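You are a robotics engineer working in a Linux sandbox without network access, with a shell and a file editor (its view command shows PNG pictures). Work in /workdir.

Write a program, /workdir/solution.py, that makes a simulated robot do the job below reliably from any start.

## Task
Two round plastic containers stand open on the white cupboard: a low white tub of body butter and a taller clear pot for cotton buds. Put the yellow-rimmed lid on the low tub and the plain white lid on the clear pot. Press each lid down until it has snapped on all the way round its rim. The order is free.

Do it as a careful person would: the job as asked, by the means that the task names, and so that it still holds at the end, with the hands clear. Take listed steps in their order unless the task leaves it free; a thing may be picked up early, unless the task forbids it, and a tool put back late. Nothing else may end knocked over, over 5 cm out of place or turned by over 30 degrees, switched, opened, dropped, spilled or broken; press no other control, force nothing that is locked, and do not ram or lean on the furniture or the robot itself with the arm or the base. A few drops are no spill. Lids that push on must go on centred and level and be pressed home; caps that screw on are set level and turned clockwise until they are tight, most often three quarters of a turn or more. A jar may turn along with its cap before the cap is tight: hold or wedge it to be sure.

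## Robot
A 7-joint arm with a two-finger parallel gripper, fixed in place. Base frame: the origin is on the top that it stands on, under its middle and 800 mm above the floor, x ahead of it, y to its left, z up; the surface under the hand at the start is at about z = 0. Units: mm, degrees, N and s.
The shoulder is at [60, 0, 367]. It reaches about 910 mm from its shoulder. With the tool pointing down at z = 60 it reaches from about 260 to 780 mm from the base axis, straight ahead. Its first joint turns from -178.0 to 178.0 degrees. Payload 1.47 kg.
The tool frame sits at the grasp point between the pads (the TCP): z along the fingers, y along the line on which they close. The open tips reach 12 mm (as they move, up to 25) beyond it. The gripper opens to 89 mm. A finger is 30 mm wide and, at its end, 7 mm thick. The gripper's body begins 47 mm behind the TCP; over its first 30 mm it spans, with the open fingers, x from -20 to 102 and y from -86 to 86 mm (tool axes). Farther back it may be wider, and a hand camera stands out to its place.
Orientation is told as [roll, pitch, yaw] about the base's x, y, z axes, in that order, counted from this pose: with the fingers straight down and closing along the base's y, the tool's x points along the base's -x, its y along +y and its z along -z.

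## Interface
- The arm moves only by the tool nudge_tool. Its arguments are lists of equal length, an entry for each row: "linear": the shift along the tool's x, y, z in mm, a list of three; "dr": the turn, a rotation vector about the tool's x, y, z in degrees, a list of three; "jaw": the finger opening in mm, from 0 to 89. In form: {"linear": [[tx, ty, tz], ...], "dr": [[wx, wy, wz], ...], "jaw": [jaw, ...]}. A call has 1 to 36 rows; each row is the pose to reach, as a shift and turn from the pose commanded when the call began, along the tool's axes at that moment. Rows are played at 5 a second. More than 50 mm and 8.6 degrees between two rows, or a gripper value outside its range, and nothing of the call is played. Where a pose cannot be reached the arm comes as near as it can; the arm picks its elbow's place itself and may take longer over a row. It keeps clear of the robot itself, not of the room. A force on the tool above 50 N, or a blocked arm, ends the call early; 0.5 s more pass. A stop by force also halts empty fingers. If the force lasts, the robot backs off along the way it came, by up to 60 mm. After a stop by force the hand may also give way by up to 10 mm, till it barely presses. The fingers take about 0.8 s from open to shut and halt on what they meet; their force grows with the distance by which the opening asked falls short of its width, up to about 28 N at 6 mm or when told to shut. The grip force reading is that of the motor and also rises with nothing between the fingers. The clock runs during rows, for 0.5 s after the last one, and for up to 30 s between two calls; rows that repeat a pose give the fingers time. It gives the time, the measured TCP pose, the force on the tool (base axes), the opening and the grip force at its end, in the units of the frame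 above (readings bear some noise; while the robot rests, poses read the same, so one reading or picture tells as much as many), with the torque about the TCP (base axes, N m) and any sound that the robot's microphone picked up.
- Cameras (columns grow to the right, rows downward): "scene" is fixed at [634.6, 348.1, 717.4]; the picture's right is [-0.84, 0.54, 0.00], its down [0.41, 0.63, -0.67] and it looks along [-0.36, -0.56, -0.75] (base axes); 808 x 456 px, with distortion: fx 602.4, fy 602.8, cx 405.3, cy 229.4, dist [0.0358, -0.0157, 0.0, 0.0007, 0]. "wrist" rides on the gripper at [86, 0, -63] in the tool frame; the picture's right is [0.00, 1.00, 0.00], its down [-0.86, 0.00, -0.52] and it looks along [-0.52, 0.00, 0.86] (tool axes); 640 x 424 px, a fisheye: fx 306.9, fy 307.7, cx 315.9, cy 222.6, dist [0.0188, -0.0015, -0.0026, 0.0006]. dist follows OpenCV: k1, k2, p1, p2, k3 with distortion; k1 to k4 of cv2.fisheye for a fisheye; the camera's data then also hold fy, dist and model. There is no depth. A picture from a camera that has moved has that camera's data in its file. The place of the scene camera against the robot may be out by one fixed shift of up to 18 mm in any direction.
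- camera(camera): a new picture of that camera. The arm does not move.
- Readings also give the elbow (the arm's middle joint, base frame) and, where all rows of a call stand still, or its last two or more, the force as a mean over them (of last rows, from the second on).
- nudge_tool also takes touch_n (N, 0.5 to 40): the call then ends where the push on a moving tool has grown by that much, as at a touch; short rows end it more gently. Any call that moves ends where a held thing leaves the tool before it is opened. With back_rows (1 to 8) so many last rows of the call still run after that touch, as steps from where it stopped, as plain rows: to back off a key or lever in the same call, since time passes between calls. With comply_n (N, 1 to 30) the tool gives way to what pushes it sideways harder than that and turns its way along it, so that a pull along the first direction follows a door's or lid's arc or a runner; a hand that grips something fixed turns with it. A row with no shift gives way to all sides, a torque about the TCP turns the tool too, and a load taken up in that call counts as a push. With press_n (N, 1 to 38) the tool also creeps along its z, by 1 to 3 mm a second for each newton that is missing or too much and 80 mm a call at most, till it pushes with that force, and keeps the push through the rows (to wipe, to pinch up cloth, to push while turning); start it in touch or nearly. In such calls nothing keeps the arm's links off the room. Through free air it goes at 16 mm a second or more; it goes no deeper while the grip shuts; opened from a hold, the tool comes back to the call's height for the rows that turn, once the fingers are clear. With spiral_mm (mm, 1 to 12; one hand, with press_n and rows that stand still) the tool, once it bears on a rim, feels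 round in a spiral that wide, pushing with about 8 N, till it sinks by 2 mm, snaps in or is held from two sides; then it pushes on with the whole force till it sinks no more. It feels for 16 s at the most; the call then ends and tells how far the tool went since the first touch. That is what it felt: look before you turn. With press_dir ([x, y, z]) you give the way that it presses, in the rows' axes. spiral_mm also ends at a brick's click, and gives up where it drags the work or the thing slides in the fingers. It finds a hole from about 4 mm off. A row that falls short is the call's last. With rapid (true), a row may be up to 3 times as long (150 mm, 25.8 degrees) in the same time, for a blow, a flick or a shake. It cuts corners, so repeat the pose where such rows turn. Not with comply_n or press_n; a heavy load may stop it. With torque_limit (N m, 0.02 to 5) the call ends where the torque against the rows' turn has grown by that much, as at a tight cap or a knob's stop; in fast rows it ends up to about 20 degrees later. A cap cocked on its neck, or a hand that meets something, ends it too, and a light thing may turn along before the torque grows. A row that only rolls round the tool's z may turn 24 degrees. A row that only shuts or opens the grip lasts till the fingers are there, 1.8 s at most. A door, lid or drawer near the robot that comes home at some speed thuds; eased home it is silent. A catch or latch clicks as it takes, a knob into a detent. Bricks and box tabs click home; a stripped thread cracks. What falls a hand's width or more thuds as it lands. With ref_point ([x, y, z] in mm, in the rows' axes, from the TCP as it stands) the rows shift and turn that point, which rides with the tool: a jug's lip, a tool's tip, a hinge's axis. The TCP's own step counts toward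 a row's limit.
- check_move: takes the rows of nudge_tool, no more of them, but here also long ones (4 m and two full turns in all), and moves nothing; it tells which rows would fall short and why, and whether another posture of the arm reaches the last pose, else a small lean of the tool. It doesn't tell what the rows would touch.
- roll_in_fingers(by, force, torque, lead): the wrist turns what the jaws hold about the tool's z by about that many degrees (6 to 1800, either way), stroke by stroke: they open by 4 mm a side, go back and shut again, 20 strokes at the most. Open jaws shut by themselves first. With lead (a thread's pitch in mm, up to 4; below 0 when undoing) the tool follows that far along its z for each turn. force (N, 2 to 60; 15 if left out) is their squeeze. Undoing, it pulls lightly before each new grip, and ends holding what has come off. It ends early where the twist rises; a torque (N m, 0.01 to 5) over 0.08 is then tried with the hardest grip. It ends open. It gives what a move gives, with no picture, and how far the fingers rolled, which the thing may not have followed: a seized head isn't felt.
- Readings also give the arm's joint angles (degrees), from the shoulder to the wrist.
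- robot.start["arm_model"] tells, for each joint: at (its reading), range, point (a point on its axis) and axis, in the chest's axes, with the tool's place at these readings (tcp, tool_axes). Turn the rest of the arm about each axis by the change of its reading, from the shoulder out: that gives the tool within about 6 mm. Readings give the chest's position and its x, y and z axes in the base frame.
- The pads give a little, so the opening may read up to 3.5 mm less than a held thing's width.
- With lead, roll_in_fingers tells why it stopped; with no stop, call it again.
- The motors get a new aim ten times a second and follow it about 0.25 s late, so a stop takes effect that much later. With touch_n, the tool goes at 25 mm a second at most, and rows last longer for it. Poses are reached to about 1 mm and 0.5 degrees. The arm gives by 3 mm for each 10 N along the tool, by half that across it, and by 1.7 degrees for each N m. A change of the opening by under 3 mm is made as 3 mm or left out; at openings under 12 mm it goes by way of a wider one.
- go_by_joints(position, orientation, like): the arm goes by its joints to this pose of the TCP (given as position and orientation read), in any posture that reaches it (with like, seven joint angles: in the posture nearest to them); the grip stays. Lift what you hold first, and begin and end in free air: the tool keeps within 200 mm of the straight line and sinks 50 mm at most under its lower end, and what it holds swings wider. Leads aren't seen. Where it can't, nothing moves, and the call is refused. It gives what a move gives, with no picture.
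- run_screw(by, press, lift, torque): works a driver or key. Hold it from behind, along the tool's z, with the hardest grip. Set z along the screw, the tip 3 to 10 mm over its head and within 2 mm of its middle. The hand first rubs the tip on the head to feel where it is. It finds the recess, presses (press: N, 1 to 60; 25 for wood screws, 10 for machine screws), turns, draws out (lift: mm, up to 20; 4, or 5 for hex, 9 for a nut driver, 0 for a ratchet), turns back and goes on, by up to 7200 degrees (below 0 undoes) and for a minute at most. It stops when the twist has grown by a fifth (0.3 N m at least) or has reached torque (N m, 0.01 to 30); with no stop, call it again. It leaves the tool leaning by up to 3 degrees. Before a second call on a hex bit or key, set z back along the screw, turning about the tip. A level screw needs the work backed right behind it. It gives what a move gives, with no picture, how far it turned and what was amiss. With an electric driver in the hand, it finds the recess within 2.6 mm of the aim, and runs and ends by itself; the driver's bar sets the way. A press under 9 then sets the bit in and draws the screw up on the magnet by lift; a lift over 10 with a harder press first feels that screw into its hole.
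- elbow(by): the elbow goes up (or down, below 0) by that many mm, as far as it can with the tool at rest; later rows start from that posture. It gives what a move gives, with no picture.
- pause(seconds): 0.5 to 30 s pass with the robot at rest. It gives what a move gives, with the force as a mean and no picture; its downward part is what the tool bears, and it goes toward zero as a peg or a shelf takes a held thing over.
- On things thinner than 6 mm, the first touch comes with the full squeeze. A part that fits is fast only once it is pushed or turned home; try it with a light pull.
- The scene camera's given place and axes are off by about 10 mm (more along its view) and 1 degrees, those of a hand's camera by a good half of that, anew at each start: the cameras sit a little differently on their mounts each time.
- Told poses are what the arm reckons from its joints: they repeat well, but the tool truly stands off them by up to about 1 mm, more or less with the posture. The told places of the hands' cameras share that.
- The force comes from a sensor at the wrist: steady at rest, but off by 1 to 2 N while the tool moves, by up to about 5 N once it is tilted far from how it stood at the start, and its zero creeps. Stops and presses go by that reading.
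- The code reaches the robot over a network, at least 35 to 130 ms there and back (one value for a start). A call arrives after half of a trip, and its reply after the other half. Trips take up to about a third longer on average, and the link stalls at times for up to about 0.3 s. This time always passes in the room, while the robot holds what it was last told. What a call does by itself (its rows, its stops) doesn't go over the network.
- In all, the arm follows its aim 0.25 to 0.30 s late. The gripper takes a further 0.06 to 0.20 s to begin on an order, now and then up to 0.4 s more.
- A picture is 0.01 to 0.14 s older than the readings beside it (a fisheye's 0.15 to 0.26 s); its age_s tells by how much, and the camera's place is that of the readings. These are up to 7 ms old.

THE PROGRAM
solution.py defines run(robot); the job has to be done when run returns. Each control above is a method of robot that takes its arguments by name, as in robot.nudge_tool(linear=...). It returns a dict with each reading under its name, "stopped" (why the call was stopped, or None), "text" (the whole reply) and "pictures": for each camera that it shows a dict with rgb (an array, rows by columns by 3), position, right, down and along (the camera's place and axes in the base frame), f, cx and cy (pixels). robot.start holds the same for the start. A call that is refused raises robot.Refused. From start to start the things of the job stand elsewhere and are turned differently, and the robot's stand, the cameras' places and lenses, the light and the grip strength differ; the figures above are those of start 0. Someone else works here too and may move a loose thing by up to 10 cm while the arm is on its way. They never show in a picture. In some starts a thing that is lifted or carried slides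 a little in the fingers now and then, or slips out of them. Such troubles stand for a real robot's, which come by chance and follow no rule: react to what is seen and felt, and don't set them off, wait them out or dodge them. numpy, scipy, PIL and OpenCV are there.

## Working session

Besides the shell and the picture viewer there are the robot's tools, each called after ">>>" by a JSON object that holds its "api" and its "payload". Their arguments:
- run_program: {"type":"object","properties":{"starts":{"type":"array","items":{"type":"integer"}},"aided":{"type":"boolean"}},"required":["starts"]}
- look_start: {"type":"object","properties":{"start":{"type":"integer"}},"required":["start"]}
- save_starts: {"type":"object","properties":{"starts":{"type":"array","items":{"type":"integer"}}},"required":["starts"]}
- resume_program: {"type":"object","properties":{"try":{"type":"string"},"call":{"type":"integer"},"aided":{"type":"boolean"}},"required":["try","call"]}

Start 0 reads:
time: 0.0
position: [382.0, -16.1, 377.6]
orientation: [-0.1, 0.0, 0.1]
wrist_force: [0.0, 0.0, 0.0]
ft_torque: [0.0, 0.0, 0.0]
width: 88.8
grasp_force: 0.1
joint angles: [-74.7, -56.2, 48.6, 133.6, 38.5, 90.8, 138.0]
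elbow: [39.1, 227.0, 558.9]
chest position: [-0.2, -0.0, 367.0]
chest axes: [[1.0, 0.0, 0.0], [0.0, 1.0, 0.0], [0.0, 0.0, 1.0]]
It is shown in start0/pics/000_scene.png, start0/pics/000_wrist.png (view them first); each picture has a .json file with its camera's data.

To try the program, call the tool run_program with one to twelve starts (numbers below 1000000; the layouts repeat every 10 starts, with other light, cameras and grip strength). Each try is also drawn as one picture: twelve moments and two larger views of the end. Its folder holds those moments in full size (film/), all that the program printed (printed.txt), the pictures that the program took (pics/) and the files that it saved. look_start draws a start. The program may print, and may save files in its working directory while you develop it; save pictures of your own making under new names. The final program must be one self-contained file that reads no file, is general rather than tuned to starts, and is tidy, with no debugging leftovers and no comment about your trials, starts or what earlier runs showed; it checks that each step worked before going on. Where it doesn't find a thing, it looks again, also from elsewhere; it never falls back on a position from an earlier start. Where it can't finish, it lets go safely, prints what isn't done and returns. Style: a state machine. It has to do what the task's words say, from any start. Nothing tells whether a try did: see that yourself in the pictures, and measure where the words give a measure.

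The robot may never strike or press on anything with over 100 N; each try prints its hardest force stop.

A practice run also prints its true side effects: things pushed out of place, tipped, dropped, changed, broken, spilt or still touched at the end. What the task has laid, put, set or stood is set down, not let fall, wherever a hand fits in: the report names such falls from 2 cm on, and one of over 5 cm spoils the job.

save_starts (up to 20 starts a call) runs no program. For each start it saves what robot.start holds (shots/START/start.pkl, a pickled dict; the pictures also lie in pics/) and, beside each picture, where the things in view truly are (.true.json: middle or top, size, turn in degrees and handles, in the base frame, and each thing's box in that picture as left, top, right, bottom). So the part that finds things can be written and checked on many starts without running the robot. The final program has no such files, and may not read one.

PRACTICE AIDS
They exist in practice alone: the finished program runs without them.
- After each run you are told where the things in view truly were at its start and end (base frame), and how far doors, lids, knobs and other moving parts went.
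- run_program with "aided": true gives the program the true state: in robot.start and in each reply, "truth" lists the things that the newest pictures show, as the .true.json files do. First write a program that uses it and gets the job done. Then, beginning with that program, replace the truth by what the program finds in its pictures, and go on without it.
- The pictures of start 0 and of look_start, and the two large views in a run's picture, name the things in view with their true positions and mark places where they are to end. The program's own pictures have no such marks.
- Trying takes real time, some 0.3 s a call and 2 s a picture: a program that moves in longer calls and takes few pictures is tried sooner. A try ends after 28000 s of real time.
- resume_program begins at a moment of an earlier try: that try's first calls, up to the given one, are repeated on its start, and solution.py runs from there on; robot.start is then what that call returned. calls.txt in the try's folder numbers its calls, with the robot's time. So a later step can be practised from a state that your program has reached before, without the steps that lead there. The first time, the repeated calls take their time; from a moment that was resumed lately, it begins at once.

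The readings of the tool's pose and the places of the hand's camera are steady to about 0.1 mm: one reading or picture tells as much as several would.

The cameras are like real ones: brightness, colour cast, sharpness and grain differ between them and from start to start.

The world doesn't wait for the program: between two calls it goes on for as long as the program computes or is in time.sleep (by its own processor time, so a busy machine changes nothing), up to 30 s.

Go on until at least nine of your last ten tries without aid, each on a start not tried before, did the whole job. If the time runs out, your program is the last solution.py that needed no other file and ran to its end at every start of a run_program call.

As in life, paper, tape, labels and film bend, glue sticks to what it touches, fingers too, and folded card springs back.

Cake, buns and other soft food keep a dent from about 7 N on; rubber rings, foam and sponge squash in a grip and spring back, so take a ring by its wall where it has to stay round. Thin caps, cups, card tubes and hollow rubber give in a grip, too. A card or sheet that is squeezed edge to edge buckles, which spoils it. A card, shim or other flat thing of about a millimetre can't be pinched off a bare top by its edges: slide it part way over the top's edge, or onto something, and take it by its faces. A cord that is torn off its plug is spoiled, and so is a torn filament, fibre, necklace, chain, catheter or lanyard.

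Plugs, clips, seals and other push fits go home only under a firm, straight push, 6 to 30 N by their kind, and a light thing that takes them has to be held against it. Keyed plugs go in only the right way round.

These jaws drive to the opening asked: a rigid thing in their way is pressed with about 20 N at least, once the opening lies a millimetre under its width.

```bash
cd /workdir; ls -laR . | head -50; cat start0/pics/*.json; nproc; python3 -c "import cv2, scipy, numpy; print(cv2.__version__, scipy.__version__, numpy.__version__)"
```

```text
.:
total 16
drwxr-xr-x  4 agent agent 4096 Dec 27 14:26 .
drwxr-xr-x 22 root  root  4096 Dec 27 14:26 ..
drwxr-xr-x  2 agent agent 4096 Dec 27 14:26 pics
drwxr-xr-x  3 agent agent 4096 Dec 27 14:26 start0

./pics:
total 8
drwxr-xr-x 2 agent agent 4096 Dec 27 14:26 .
drwxr-xr-x 4 agent agent 4096 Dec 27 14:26 ..

./start0:
total 12
drwxr-xr-x 3 agent agent 4096 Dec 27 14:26 .
drwxr-xr-x 4 agent agent 4096 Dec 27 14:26 ..
drwxr-xr-x 2 agent agent 4096 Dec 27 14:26 pics

./start0/pics:
total 848
drwxr-xr-x 2 agent agent   4096 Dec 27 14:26 .
drwxr-xr-x 3 agent agent   4096 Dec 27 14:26 ..
-rw-r--r-- 1 agent agent    268 Jan  1  1970 000_scene.json
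-rw-r--r-- 1 agent agent 473430 Jan  1  1970 000_scene.png
-rw-r--r-- 1 agent agent    271 Jan  1  1970 000_wrist.json
-rw-r--r-- 1 agent agent 376110 Jan  1  1970 000_wrist.png
{"position": [634.6, 348.1, 717.4], "right": [-0.8391, 0.544, 0.0], "down": [0.406, 0.6262, -0.6656], "along": [-0.3621, -0.5585, -0.7463], "f": 602.4, "cx": 405.3, "cy": 229.4, "fy": 602.8, "dist": [0.0358, -0.0157, 0.0, 0.0007, 0], "model": "radial", "age_s": 0.081}{"position": [295.8, -16.2, 441.1], "right": [-0.0008, 1.0, -0.0011], "down": [0.8566, 0.0012, 0.5159], "along": [0.5159, -0.0004, -0.8566], "f": 306.9, "cx": 315.9, "cy": 222.6, "fy": 307.7, "dist": [0.0188, -0.0015, -0.0026, 0.0006], "model": "fisheye", "age_s": 0.221}2
4.12.0 1.16.1 2.3.5
```

View /workdir/start0/pics/000_scene.png

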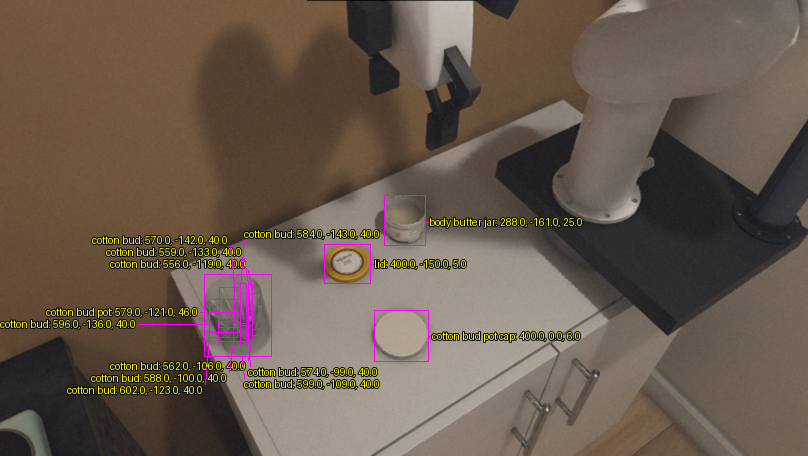

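View /workdir/start0/pics/000_wrist.png

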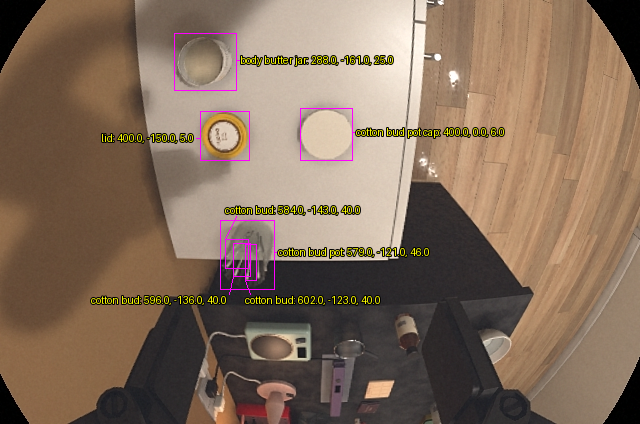

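>>> {"api": "save_starts", "payload": {"starts": [0,1,2,3,4,5,6,7,8,9,10,11,12,13,14,15,16,17,18,19]}}

```text
shots/0: start.pkl, pics/000_scene.true.json, pics/000_wrist.true.json
shots/1: start.pkl, pics/000_scene.true.json, pics/000_wrist.true.json
shots/2: start.pkl, pics/000_scene.true.json, pics/000_wrist.true.json
shots/3: start.pkl, pics/000_scene.true.json, pics/000_wrist.true.json
shots/4: start.pkl, pics/000_scene.true.json, pics/000_wrist.true.json
shots/5: start.pkl, pics/000_scene.true.json, pics/000_wrist.true.json
shots/6: start.pkl, pics/000_scene.true.json, pics/000_wrist.true.json
shots/7: start.pkl, pics/000_scene.true.json, pics/000_wrist.true.json
shots/8: start.pkl, pics/000_scene.true.json, pics/000_wrist.true.json
shots/9: start.pkl, pics/000_scene.true.json, pics/000_wrist.true.json
shots/10: start.pkl, pics/000_scene.true.json, pics/000_wrist.true.json
shots/11: start.pkl, pics/000_scene.true.json, pics/000_wrist.true.json
shots/12: start.pkl, pics/000_scene.true.json, pics/000_wrist.true.json
shots/13: start.pkl, pics/000_scene.true.json, pics/000_wrist.true.json
shots/14: start.pkl, pics/000_scene.true.json, pics/000_wrist.true.json
shots/15: start.pkl, pics/000_scene.true.json, pics/000_wrist.true.json
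shots/16: start.pkl, pics/000_scene.true.json, pics/000_wrist.true.json
shots/17: start.pkl, pics/000_scene.true.json, pics/000_wrist.true.json
shots/18: start.pkl, pics/000_scene.true.json, pics/000_wrist.true.json
shots/19: start.pkl, pics/000_scene.true.json, pics/000_wrist.true.json
```

```bash
cd /workdir; ls shots/0 shots/0/pics; cat shots/0/pics/000_scene.true.json; echo; python3 -c "
import pickle
d=pickle.load(open('shots/0/start.pkl','rb'))
for k,v in d.items():
    if k=='pictures':
        for c,p in v.items(): print(c,{a:(b if a!='rgb' else b.shape) for a,b in p.items()})
    else: print(k,v)
"
```

```text
shots/0:
pics
start.pkl

shots/0/pics:
000_scene.json
000_scene.png
000_scene.true.json
000_wrist.json
000_wrist.png
000_wrist.true.json
{"time_s": 0.0, "things": [{"name": "body butter jar", "centre": [288.0, -161.0, 25.0], "size": [64.0, 64.0, 49.0], "yaw": 89.0, "tilt": 0, "foot_top_z": [0.0, 49.0], "box": [384, 195, 425, 245]}, {"name": "cotton bud pot", "centre": [579.0, -121.0, 46.0], "size": [71.0, 71.0, 91.0], "yaw": -78.0, "tilt": 0, "foot_top_z": [0.0, 91.0], "box": [204, 274, 271, 356]}, {"name": "cotton bud pot cap", "centre": [400.0, 0.0, 6.0], "size": [74.0, 74.0, 12.0], "yaw": -180.0, "tilt": 0, "foot_top_z": [0.0, 12.0], "box": [374, 310, 428, 361]}, {"name": "cotton bud", "centre": [562.0, -106.0, 40.0], "size": [5.0, 5.0, 75.0], "yaw": -132.0, "tilt": 15, "foot_top_z": [3.0, 76.0], "box": [252, 305, 261, 335]}, {"name": "cotton bud", "centre": [556.0, -119.0, 40.0], "size": [5.0, 5.0, 75.0], "yaw": -96.0, "tilt": 15, "foot_top_z": [3.0, 76.0], "box": [252, 293, 261, 329]}, {"name": "lid", "centre": [400.0, -150.0, 5.0], "size": [72.0, 72.0, 10.0], "yaw": -180.0, "tilt": 0, "foot_top_z": [0.0, 10.0], "box": [324, 244, 370, 283]}, {"name":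 "cotton bud", "centre": [574.0, -99.0, 40.0], "size": [5.0, 5.0, 75.0], "yaw": -168.0, "tilt": 15, "foot_top_z": [3.0, 76.0], "box": [248, 316, 252, 339]}, {"name": "cotton bud", "centre": [559.0, -133.0, 40.0], "size": [5.0, 5.0, 75.0], "yaw": -60.0, "tilt": 15, "foot_top_z": [3.0, 76.0], "box": [248, 284, 252, 325]}, {"name": "cotton bud", "centre": [588.0, -100.0, 40.0], "size": [5.0, 5.0, 75.0], "yaw": 156.0, "tilt": 15, "foot_top_z": [3.0, 76.0], "box": [233, 323, 246, 341]}, {"name": "cotton bud", "centre": [570.0, -142.0, 40.0], "size": [5.0, 5.0, 75.0], "yaw": -24.0, "tilt": 15, "foot_top_z": [3.0, 76.0], "box": [234, 283, 246, 325]}, {"name": "cotton bud", "centre": [599.0, -109.0, 40.0], "size": [5.0, 5.0, 75.0], "yaw": 120.0, "tilt": 15, "foot_top_z": [3.0, 76.0], "box": [218, 321, 240, 341]}, {"name": "cotton bud", "centre": [584.0, -143.0, 40.0], "size": [5.0, 5.0, 75.0], "yaw": 12.0, "tilt": 15, "foot_top_z": [3.0, 76.0], "box": [219, 287, 240, 327]}, {"name": "cotton bud", "centre": [602.0, -123.0, 40.0], "size": [5.0, 5.0, 75.0], "yaw": 84.0, "tilt": 15, "foot_top_z": [3.0, 76.0], "box": [209, 312, 237, 337]}, {"name": "cotton bud", "centre": [596.0, -136.0, 40.0], "size": [5.0, 5.0, 75.0], "yaw": 48.0, "tilt": 15, "foot_top_z": [3.0, 76.0], "box": [209, 299, 237, 332]}]}
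stopped None
text time: 0.0
position: [382.0, -16.1, 377.6]
orientation: [-0.1, 0.0, 0.1]
wrist_force: [0.0, 0.0, 0.0]
ft_torque: [0.0, 0.0, 0.0]
width: 88.8
grasp_force: 0.1
joint angles: [-74.7, -56.2, 48.6, 133.6, 38.5, 90.8, 138.0]
elbow: [39.1, 227.0, 558.9]
chest position: [-0.2, -0.0, 367.0]
chest axes: [[1.0, 0.0, 0.0], [0.0, 1.0, 0.0], [0.0, 0.0, 1.0]]
time 0.0
position [382.0, -16.1, 377.6]
orientation [-0.1, 0.0, 0.1]
wrist_force [0.0, 0.0, 0.0]
ft_torque [0.0, 0.0, 0.0]
width 88.8
grasp_force 0.1
joint angles [-74.7, -56.2, 48.6, 133.6, 38.5, 90.8, 138.0]
elbow [39.1, 227.0, 558.9]
chest position [-0.2, -0.0, 367.0]
chest axes [[1.0, 0.0, 0.0], [0.0, 1.0, 0.0], [0.0, 0.0, 1.0]]
scene {'position': array([634.6, 348.1, 717.4]), 'right': array([-0.8391,  0.544 ,  0.    ]), 'down': array([ 0.406 ,  0.6262, -0.6656]), 'along': array([-0.3621, -0.5585, -0.7463]), 'f': 602.4, 'cx': 405.3, 'cy': 229.4, 'fy': 602.8, 'dist': array([ 0.0358, -0.0157,  0.    ,  0.0007,  0.    ]), 'model': 'radial', 'age_s': 0.081, 'rgb': (456, 808, 3)}
wrist {'position': array([295.8, -16.2, 441.1]), 'right': array([-8.0e-04,  1.0e+00, -1.1e-03]), 'down': array([0.8566, 0.0012, 0.5159]), 'along': array([ 5.159e-01, -4.000e-04, -8.566e-01]), 'f': 306.9, 'cx': 315.9, 'cy': 222.6, 'fy': 307.7, 'dist': array([ 0.0188, -0.0015, -0.0026,  0.0006]), 'model': 'fisheye', 'age_s': 0.221, 'rgb': (424, 640, 3)}
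arm_model {'at': [-74.69, -56.22, 48.55, 133.64, 38.48, 90.8, 138.04], 'range': [[-175.0, 175.0], [-116.0, 118.0], [-175.0, 175.0], [-3.0, 181.0], [-175.0, 175.0], [-95.0, 178.0], [-175.0, 175.0]], 'point': [[60.0, 0.0, 0.0], [60.0, 0.0, 0.0], [-4.3, 234.9, 162.9], [38.8, 226.7, 191.8], [325.5, 34.8, 257.4], [325.5, 34.8, 257.4], [382.0, -16.0, 160.4]], 'axis': [[0.0, 0.0, 1.0], [0.9645, 0.264, 0.0], [-0.2195, 0.8017, 0.556], [0.5284, 0.5767, -0.6231], [0.7449, -0.667, 0.0144], [0.6671, 0.745, -0.0012], [-0.0004, -0.0012, -1.0]], 'slides': [False, False, False, False, False, False, False], 'tcp': [382.0, -16.2, 10.6], 'tool_axes': [[-1.0, -0.002, 0.0004], [-0.002, 1.0, -0.0012], [-0.0004, -0.0012, -1.0]]}
```

```bash
cd /workdir; mkdir -p dev; cat > dev/mont.py <<'E'
import pickle, numpy as np, cv2, sys
from PIL import Image
def load(s): return pickle.load(open(f'/workdir/shots/{s}/start.pkl','rb'))
for name,rng in (('a',range(0,6)),('b',range(6,12))):
    ims=[load(s)['pictures']['scene']['rgb'] for s in rng]
    Image.fromarray(np.vstack([np.hstack(ims[i:i+2]) for i in range(0,6,2)])).save(f'dev/scene_{name}.png')
    ims=[load(s)['pictures']['wrist']['rgb'] for s in rng]
    Image.fromarray(np.vstack([np.hstack(ims[i:i+2]) for i in range(0,6,2)])).save(f'dev/wrist_{name}.png')
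E
python3 dev/mont.py; python3 -c "
import json,pickle
for s in range(20):
    d=pickle.load(open(f'shots/{s}/start.pkl','rb'))
    print(s,d['position'],d['orientation'],d['pictures']['scene']['position'], d['pictures']['wrist']['f'])
    t=json.load(open(f'shots/{s}/pics/000_scene.true.json'))
    t=t if isinstance(t,list) else t.get('things',t)
    for o in t:
        if o.get('name')!='cotton bud': print('   ',o)
"
```

```text
0 [382.0, -16.1, 377.6] [-0.1, 0.0, 0.1] [634.6 348.1 717.4] 306.9
    {'name': 'body butter jar', 'centre': [288.0, -161.0, 25.0], 'size': [64.0, 64.0, 49.0], 'yaw': 89.0, 'tilt': 0, 'foot_top_z': [0.0, 49.0], 'box': [384, 195, 425, 245]}
    {'name': 'cotton bud pot', 'centre': [579.0, -121.0, 46.0], 'size': [71.0, 71.0, 91.0], 'yaw': -78.0, 'tilt': 0, 'foot_top_z': [0.0, 91.0], 'box': [204, 274, 271, 356]}
    {'name': 'cotton bud pot cap', 'centre': [400.0, 0.0, 6.0], 'size': [74.0, 74.0, 12.0], 'yaw': -180.0, 'tilt': 0, 'foot_top_z': [0.0, 12.0], 'box': [374, 310, 428, 361]}
    {'name': 'lid', 'centre': [400.0, -150.0, 5.0], 'size': [72.0, 72.0, 10.0], 'yaw': -180.0, 'tilt': 0, 'foot_top_z': [0.0, 10.0], 'box': [324, 244, 370, 283]}
1 [429.9, 304.5, 371.6] [0.0, 0.0, 0.0] [855.9 362.8 736. ] 306.9
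    {'name': 'body butter jar', 'centre': [643.0, -125.0, 25.0], 'size': [64.0, 64.0, 49.0], 'yaw': -161.0, 'tilt': 0, 'foot_top_z': [0.0, 49.0], 'box': [189, 320, 243, 378]}
    {'name': 'cotton bud pot', 'centre': [554.0, -22.0, 46.0], 'size': [71.0, 71.0, 91.0], 'yaw': -167.0, 'tilt': 0, 'foot_top_z': [0.0, 91.0], 'box': [283, 297, 342, 378]}
2 [545.5, -62.3, 277.9] [0.0, 0.0, 0.0] [272.6 434.9 629. ] 306.9
    {'name': 'body butter jar', 'centre': [525.0, -106.0, 25.0], 'size': [64.0, 64.0, 49.0], 'yaw': -108.0, 'tilt': 0, 'foot_top_z': [0.0, 49.0], 'box': [268, 285, 319, 342]}
    {'name': 'cotton bud pot', 'centre': [545.0, -7.0, 46.0], 'size': [71.0, 71.0, 91.0], 'yaw': -81.0, 'tilt': 0, 'foot_top_z': [0.0, 91.0], 'box': [216, 311, 286, 404]}
    {'name': 'cotton bud pot cap', 'centre': [400.0, 0.0, 6.0], 'size': [74.0, 74.0, 12.0], 'yaw': -180.0, 'tilt': 0, 'foot_top_z': [0.0, 12.0], 'box': [337, 370, 397, 426]}
    {'name': 'lid', 'centre': [400.0, -150.0, 5.0], 'size': [72.0, 72.0, 10.0], 'yaw': -180.0, 'tilt': 0, 'foot_top_z': [0.0, 10.0], 'box': [365, 291, 413, 331]}
    {'name': 'oil warmer switch', 'centre': [874.0, -48.0, -10.0], 'handles': [[874.0, -47.0, -7.0]], 'moves': 'turns', 'axis': [1.0, 0.0, 0.0], 'pivot': [874.0, -48.0, -11.0], 'now': -12.0, 'shut_open': [-12.0, 12.0], 'box': [39, 325, 57, 342]}
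3 [279.1, -157.5, 285.1] [0.0, 0.0, -0.1] [783.1 393.8 541. ] 306.9
    {'name': 'body butter jar', 'centre': [361.0, -88.0, 25.0], 'size': [64.0, 64.0, 49.0], 'yaw': -107.0, 'tilt': 0, 'foot_top_z': [0.0, 49.0], 'box': [387, 283, 436, 342]}
    {'name': 'cotton bud pot', 'centre': [602.0, -115.0, 46.0], 'size': [71.0, 71.0, 91.0], 'yaw': 93.0, 'tilt': 0, 'foot_top_z': [0.0, 91.0], 'box': [190, 320, 268, 427]}
    {'name': 'lid', 'centre': [450.0, -150.0, 5.0], 'size': [72.0, 72.0, 10.0], 'yaw': 180.0, 'tilt': 0, 'foot_top_z': [0.0, 10.0], 'box': [302, 311, 356, 349]}
    {'name': 'cotton bud pot cap', 'centre': [450.0, 0.0, 6.0], 'size': [74.0, 74.0, 12.0], 'yaw': 180.0, 'tilt': 0, 'foot_top_z': [0.0, 12.0], 'box': [371, 367, 434, 420]}
4 [457.9, -68.8, 315.3] [0.0, 0.0, 0.0] [726.4 282.6 707. ] 306.9
    {'name': 'body butter jar', 'centre': [583.0, -44.0, 25.0], 'size': [64.0, 64.0, 49.0], 'yaw': 146.0, 'tilt': 0, 'foot_top_z': [0.0, 49.0], 'box': [263, 340, 319, 403]}
    {'name': 'cotton bud pot', 'centre': [345.0, -5.0, 46.0], 'size': [71.0, 71.0, 91.0], 'yaw': 50.0, 'tilt': 0, 'foot_top_z': [0.0, 91.0], 'box': [414, 225, 468, 304]}
    {'name': 'cotton bud pot cap', 'centre': [450.0, 0.0, 6.0], 'size': [74.0, 74.0, 12.0], 'yaw': 180.0, 'tilt': 0, 'foot_top_z': [0.0, 12.0], 'box': [363, 306, 418, 357]}
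    {'name': 'lid', 'centre': [450.0, -150.0, 5.0], 'size': [72.0, 72.0, 10.0], 'yaw': 180.0, 'tilt': 0, 'foot_top_z': [0.0, 10.0], 'box': [293, 250, 341, 292]}
5 [250.3, 326.8, 343.8] [0.0, 0.0, 0.0] [473.5 808.1 594.6] 306.9
    {'name': 'body butter jar', 'centre': [552.0, 318.0, 25.0], 'size': [64.0, 64.0, 49.0], 'yaw': 97.0, 'tilt': 0, 'foot_top_z': [0.0, 49.0], 'box': [233, 293, 291, 358]}
    {'name': 'cotton bud pot', 'centre': [362.0, 447.0, 46.0], 'size': [71.0, 71.0, 91.0], 'yaw': 31.0, 'tilt': 0, 'foot_top_z': [0.0, 91.0], 'box': [406, 329, 476, 434]}
    {'name': 'cotton bud pot cap', 'centre': [318.0, 318.0, 6.0], 'size': [74.0, 74.0, 12.0], 'yaw': -135.0, 'tilt': 0, 'foot_top_z': [0.0, 12.0], 'box': [421, 287, 479, 336]}
    {'name': 'lid', 'centre': [424.0, 212.0, 5.0], 'size': [72.0, 72.0, 10.0], 'yaw': -135.0, 'tilt': 0, 'foot_top_z': [0.0, 10.0], 'box': [333, 246, 384, 285]}
6 [462.2, -23.0, 268.5] [0.0, 0.0, 0.0] [625.8 592.8 539.2] 306.9
    {'name': 'body butter jar', 'centre': [619.0, 102.0, 25.0], 'size': [64.0, 64.0, 49.0], 'yaw': -78.0, 'tilt': 0, 'foot_top_z': [0.0, 49.0], 'box': [254, 343, 316, 416]}
    {'name': 'cotton bud pot', 'centre': [644.0, 2.0, 46.0], 'size': [71.0, 71.0, 91.0], 'yaw': 122.0, 'tilt': 0, 'foot_top_z': [0.0, 91.0], 'box': [213, 266, 285, 360]}
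    {'name': 'cotton bud pot cap', 'centre': [450.0, 50.0, 6.0], 'size': [74.0, 74.0, 12.0], 'yaw': 180.0, 'tilt': 0, 'foot_top_z': [0.0, 12.0], 'box': [385, 305, 443, 352]}
    {'name': 'lid', 'centre': [450.0, -100.0, 5.0], 'size': [72.0, 72.0, 10.0], 'yaw': 180.0, 'tilt': 0, 'foot_top_z': [0.0, 10.0], 'box': [356, 245, 404, 278]}
7 [442.9, -135.6, 282.0] [0.0, 0.0, 0.0] [975.8 627.8 795.1] 306.9
    {'name': 'body butter jar', 'centre': [585.0, -226.0, 25.0], 'size': [64.0, 64.0, 49.0], 'yaw': -44.0, 'tilt': 0, 'foot_top_z': [0.0, 49.0], 'box': [286, 231, 320, 270]}
    {'name': 'cotton bud pot', 'centre': [612.0, 69.0, 46.0], 'size': [71.0, 71.0, 91.0], 'yaw': 24.0, 'tilt': 0, 'foot_top_z': [0.0, 91.0], 'box': [355, 304, 400, 374]}
    {'name': 'lid', 'centre': [450.0, -150.0, 5.0], 'size': [72.0, 72.0, 10.0], 'yaw': 180.0, 'tilt': 0, 'foot_top_z': [0.0, 10.0], 'box': [364, 239, 398, 264]}
    {'name': 'cotton bud pot cap', 'centre': [450.0, 0.0, 6.0], 'size': [74.0, 74.0, 12.0], 'yaw': 180.0, 'tilt': 0, 'foot_top_z': [0.0, 12.0], 'box': [409, 276, 448, 307]}
8 [387.6, 58.4, 374.0] [0.0, 0.0, -0.3] [835.7 -95.4 737.9] 306.9
    {'name': 'body butter jar', 'centre': [579.0, -166.0, 25.0], 'size': [64.0, 64.0, 49.0], 'yaw': 102.0, 'tilt': 0, 'foot_top_z': [0.0, 49.0], 'box': [287, 361, 338, 418]}
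    {'name': 'cotton bud pot', 'centre': [496.0, 62.0, 46.0], 'size': [71.0, 71.0, 91.0], 'yaw': -95.0, 'tilt': 0, 'foot_top_z': [0.0, 91.0], 'box': [440, 275, 494, 347]}
    {'name': 'cotton bud pot cap', 'centre': [400.0, 0.0, 6.0], 'size': [74.0, 74.0, 12.0], 'yaw': 180.0, 'tilt': 0, 'foot_top_z': [0.0, 12.0], 'box': [392, 254, 437, 296]}
    {'name': 'lid', 'centre': [400.0, -150.0, 5.0], 'size': [72.0, 72.0, 10.0], 'yaw': 180.0, 'tilt': 0, 'foot_top_z': [0.0, 10.0], 'box': [300, 266, 344, 306]}
9 [356.4, -165.0, 348.4] [0.1, 0.0, 0.0] [923.4 -33.2 569.8] 306.9
    {'name': 'body butter jar', 'centre': [548.0, -118.0, 25.0], 'size': [64.0, 64.0, 49.0], 'yaw': 174.0, 'tilt': 0, 'foot_top_z': [0.0, 49.0], 'box': [313, 357, 374, 430]}
    {'name': 'cotton bud pot', 'centre': [507.0, 31.0, 46.0], 'size': [71.0, 71.0, 91.0], 'yaw': 85.0, 'tilt': 0, 'foot_top_z': [0.0, 91.0], 'box': [446, 305, 516, 406]}
    {'name': 'lid', 'centre': [400.0, -150.0, 5.0], 'size': [72.0, 72.0, 10.0], 'yaw': 180.0, 'tilt': 0, 'foot_top_z': [0.0, 10.0], 'box': [310, 286, 363, 328]}
    {'name': 'cotton bud pot cap', 'centre': [400.0, 0.0, 6.0], 'size': [74.0, 74.0, 12.0], 'yaw': 180.0, 'tilt': 0, 'foot_top_z': [0.0, 12.0], 'box': [421, 286, 478, 333]}
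10 [477.5, 239.4, 278.4] [-0.1, -0.1, 0.1] [775.1 136.7 774.7] 306.9
    {'name': 'body butter jar', 'centre': [288.0, -161.0, 25.0], 'size': [64.0, 64.0, 49.0], 'yaw': 89.0, 'tilt': 0, 'foot_top_z': [0.0, 49.0], 'box': [366, 205, 401, 248]}
    {'name': 'cotton bud pot', 'centre': [579.0, -121.0, 46.0], 'size': [71.0, 71.0, 91.0], 'yaw': -78.0, 'tilt': 0, 'foot_top_z': [0.0, 91.0], 'box': [289, 333, 347, 403]}
    {'name': 'cotton bud pot cap', 'centre': [400.0, 0.0, 6.0], 'size': [74.0, 74.0, 12.0], 'yaw': 180.0, 'tilt': 0, 'foot_top_z': [0.0, 12.0], 'box': [419, 293, 463, 336]}
    {'name': 'hair oil bottle cap', 'centre': [850.0, 200.0, 52.0], 'size': [26.0, 26.0, 17.0], 'yaw': 180.0, 'tilt': 0, 'foot_top_z': [43.0, 60.0]}
11 [417.5, 199.7, 314.3] [0.0, 0.0, -0.1] [946.4 145.8 670.5] 306.9
    {'name': 'body butter jar', 'centre': [643.0, -125.0, 25.0], 'size': [64.0, 64.0, 49.0], 'yaw': -161.0, 'tilt': 0, 'foot_top_z': [0.0, 49.0], 'box': [226, 353, 285, 418]}
    {'name': 'cotton bud pot', 'centre': [554.0, -22.0, 46.0], 'size': [71.0, 71.0, 91.0], 'yaw': -167.0, 'tilt': 0, 'foot_top_z': [0.0, 91.0], 'box': [328, 295, 387, 381]}
    {'name': 'cotton bud pot cap', 'centre': [450.0, 0.0, 6.0], 'size': [74.0, 74.0, 12.0], 'yaw': 180.0, 'tilt': 0, 'foot_top_z': [0.0, 12.0], 'box': [373, 278, 425, 323]}
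12 [433.3, 291.6, 317.1] [0.0, 0.0, -0.1] [1001.6 -129.9 1016.7] 306.9
    {'name': 'body butter jar', 'centre': [525.0, -106.0, 25.0], 'size': [64.0, 64.0, 49.0], 'yaw': -108.0, 'tilt': 0, 'foot_top_z': [0.0, 49.0], 'box': [317, 332, 355, 376]}
    {'name': 'cotton bud pot', 'centre': [545.0, -7.0, 46.0], 'size': [71.0, 71.0, 91.0], 'yaw': -81.0, 'tilt': 0, 'foot_top_z': [0.0, 91.0], 'box': [372, 313, 413, 373]}
    {'name': 'cotton bud pot cap', 'centre': [400.0, 0.0, 6.0], 'size': [74.0, 74.0, 12.0], 'yaw': 180.0, 'tilt': 0, 'foot_top_z': [0.0, 12.0], 'box': [355, 269, 394, 304]}
13 [273.2, -167.7, 374.0] [0.0, 0.0, -0.1] [813.1 118.9 718.5] 306.9
    {'name': 'body butter jar', 'centre': [361.0, -88.0, 25.0], 'size': [64.0, 64.0, 49.0], 'yaw': -107.0, 'tilt': 0, 'foot_top_z': [0.0, 49.0], 'box': [390, 237, 429, 282]}
    {'name': 'cotton bud pot', 'centre': [602.0, -115.0, 46.0], 'size': [71.0, 71.0, 91.0], 'yaw': 93.0, 'tilt': 0, 'foot_top_z': [0.0, 91.0], 'box': [289, 330, 347, 405]}
    {'name': 'lid', 'centre': [450.0, -150.0, 5.0], 'size': [72.0, 72.0, 10.0], 'yaw': 180.0, 'tilt': 0, 'foot_top_z': [0.0, 10.0], 'box': [331, 274, 374, 312]}
    {'name': 'cotton bud pot cap', 'centre': [450.0, 0.0, 6.0], 'size': [74.0, 74.0, 12.0], 'yaw': 180.0, 'tilt': 0, 'foot_top_z': [0.0, 12.0], 'box': [412, 305, 458, 349]}
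14 [351.2, -173.5, 286.2] [0.0, -0.2, 0.0] [734.1 341.6 651.7] 306.9
    {'name': 'body butter jar', 'centre': [583.0, -44.0, 25.0], 'size': [64.0, 64.0, 49.0], 'yaw': 146.0, 'tilt': 0, 'foot_top_z': [0.0, 49.0], 'box': [276, 329, 335, 396]}
    {'name': 'cotton bud pot', 'centre': [345.0, -5.0, 46.0], 'size': [71.0, 71.0, 91.0], 'yaw': 50.0, 'tilt': 0, 'foot_top_z': [0.0, 91.0], 'box': [444, 225, 503, 311]}
    {'name': 'lid', 'centre': [450.0, -150.0, 5.0], 'size': [72.0, 72.0, 10.0], 'yaw': -180.0, 'tilt': 0, 'foot_top_z': [0.0, 10.0], 'box': [319, 247, 369, 289]}
    {'name': 'cotton bud pot cap', 'centre': [450.0, 0.0, 6.0], 'size': [74.0, 74.0, 12.0], 'yaw': -180.0, 'tilt': 0, 'foot_top_z': [0.0, 12.0], 'box': [386, 307, 444, 361]}
15 [80.2, 469.0, 350.0] [0.0, 0.0, 0.1] [808.1 625.4 596.3] 306.9
    {'name': 'body butter jar', 'centre': [552.0, 318.0, 25.0], 'size': [64.0, 64.0, 49.0], 'yaw': 97.0, 'tilt': 0, 'foot_top_z': [0.0, 49.0], 'box': [252, 375, 308, 441]}
    {'name': 'cotton bud pot', 'centre': [362.0, 447.0, 46.0], 'size': [71.0, 71.0, 91.0], 'yaw': 31.0, 'tilt': 0, 'foot_top_z': [0.0, 91.0], 'box': [415, 296, 469, 379]}
    {'name': 'cotton bud pot cap', 'centre': [318.0, 318.0, 6.0], 'size': [74.0, 74.0, 12.0], 'yaw': -135.0, 'tilt': 0, 'foot_top_z': [0.0, 12.0], 'box': [357, 286, 403, 324]}
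16 [664.4, 27.6, 278.0] [0.0, 0.0, 0.0] [873.3 435.5 550.3] 306.9
    {'name': 'body butter jar', 'centre': [619.0, 102.0, 25.0], 'size': [64.0, 64.0, 49.0], 'yaw': -78.0, 'tilt': 0, 'foot_top_z': [0.0, 49.0], 'box': [327, 361, 385, 435]}
    {'name': 'cotton bud pot', 'centre': [644.0, 2.0, 46.0], 'size': [71.0, 71.0, 91.0], 'yaw': 122.0, 'tilt': 0, 'foot_top_z': [0.0, 91.0], 'box': [247, 298, 318, 397]}
    {'name': 'cotton bud pot cap', 'centre': [450.0, 50.0, 6.0], 'size': [74.0, 74.0, 12.0], 'yaw': -180.0, 'tilt': 0, 'foot_top_z': [0.0, 12.0], 'box': [400, 291, 455, 336]}
    {'name': 'lid', 'centre': [450.0, -100.0, 5.0], 'size': [72.0, 72.0, 10.0], 'yaw': -180.0, 'tilt': 0, 'foot_top_z': [0.0, 10.0], 'box': [332, 245, 379, 279]}
    {'name': 'oil warmer switch', 'centre': [924.0, 2.0, -10.0], 'handles': [[924.0, 3.0, -7.0]], 'moves': 'turns', 'axis': [1.0, 0.0, 0.0], 'pivot': [924.0, 2.0, -11.0], 'now': -12.0, 'shut_open': [-12.0, 12.0]}
    {'name': 'hair oil bottle cap', 'centre': [900.0, 250.0, 52.0], 'size': [26.0, 26.0, 17.0], 'yaw': -180.0, 'tilt': 0, 'foot_top_z': [43.0, 60.0]}
17 [351.1, -173.2, 304.7] [-0.1, -0.1, 0.1] [791.1 443.5 548.5] 306.9
    {'name': 'body butter jar', 'centre': [585.0, -226.0, 25.0], 'size': [64.0, 64.0, 49.0], 'yaw': -44.0, 'tilt': 0, 'foot_top_z': [0.0, 49.0], 'box': [219, 221, 268, 273]}
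    {'name': 'cotton bud pot', 'centre': [612.0, 69.0, 46.0], 'size': [71.0, 71.0, 91.0], 'yaw': 24.0, 'tilt': 0, 'foot_top_z': [0.0, 91.0], 'box': [288, 324, 360, 431]}
    {'name': 'lid', 'centre': [450.0, -150.0, 5.0], 'size': [72.0, 72.0, 10.0], 'yaw': -180.0, 'tilt': 0, 'foot_top_z': [0.0, 10.0], 'box': [327, 237, 373, 270]}
    {'name': 'cotton bud pot cap', 'centre': [450.0, 0.0, 6.0], 'size': [74.0, 74.0, 12.0], 'yaw': -180.0, 'tilt': 0, 'foot_top_z': [0.0, 12.0], 'box': [380, 287, 435, 332]}
18 [408.6, 217.1, 359.2] [0.0, 0.0, 0.0] [852.1 231.5 692.8] 306.9
    {'name': 'body butter jar', 'centre': [579.0, -166.0, 25.0], 'size': [64.0, 64.0, 49.0], 'yaw': 102.0, 'tilt': 0, 'foot_top_z': [0.0, 49.0], 'box': [190, 340, 250, 405]}
    {'name': 'cotton bud pot', 'centre': [496.0, 62.0, 46.0], 'size': [71.0, 71.0, 91.0], 'yaw': -95.0, 'tilt': 0, 'foot_top_z': [0.0, 91.0], 'box': [383, 343, 445, 437]}
    {'name': 'cotton bud pot cap', 'centre': [400.0, 0.0, 6.0], 'size': [74.0, 74.0, 12.0], 'yaw': 180.0, 'tilt': 0, 'foot_top_z': [0.0, 12.0], 'box': [380, 307, 433, 357]}
19 [264.2, -181.5, 320.3] [-0.1, 0.0, -0.1] [1064.5   72.3  922.9] 306.9
    {'name': 'body butter jar', 'centre': [548.0, -118.0, 25.0], 'size': [64.0, 64.0, 49.0], 'yaw': 174.0, 'tilt': 0, 'foot_top_z': [0.0, 49.0], 'box': [328, 341, 368, 389]}
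    {'name': 'cotton bud pot', 'centre': [507.0, 31.0, 46.0], 'size': [71.0, 71.0, 91.0], 'yaw': 85.0, 'tilt': 0, 'foot_top_z': [0.0, 91.0], 'box': [419, 319, 464, 383]}
    {'name': 'lid', 'centre': [400.0, -150.0, 5.0], 'size': [72.0, 72.0, 10.0], 'yaw': 180.0, 'tilt': 0, 'foot_top_z': [0.0, 10.0], 'box': [333, 283, 371, 316]}
    {'name': 'cotton bud pot cap', 'centre': [400.0, 0.0, 6.0], 'size': [74.0, 74.0, 12.0], 'yaw': 180.0, 'tilt': 0, 'foot_top_z': [0.0, 12.0], 'box': [411, 292, 452, 329]}
```

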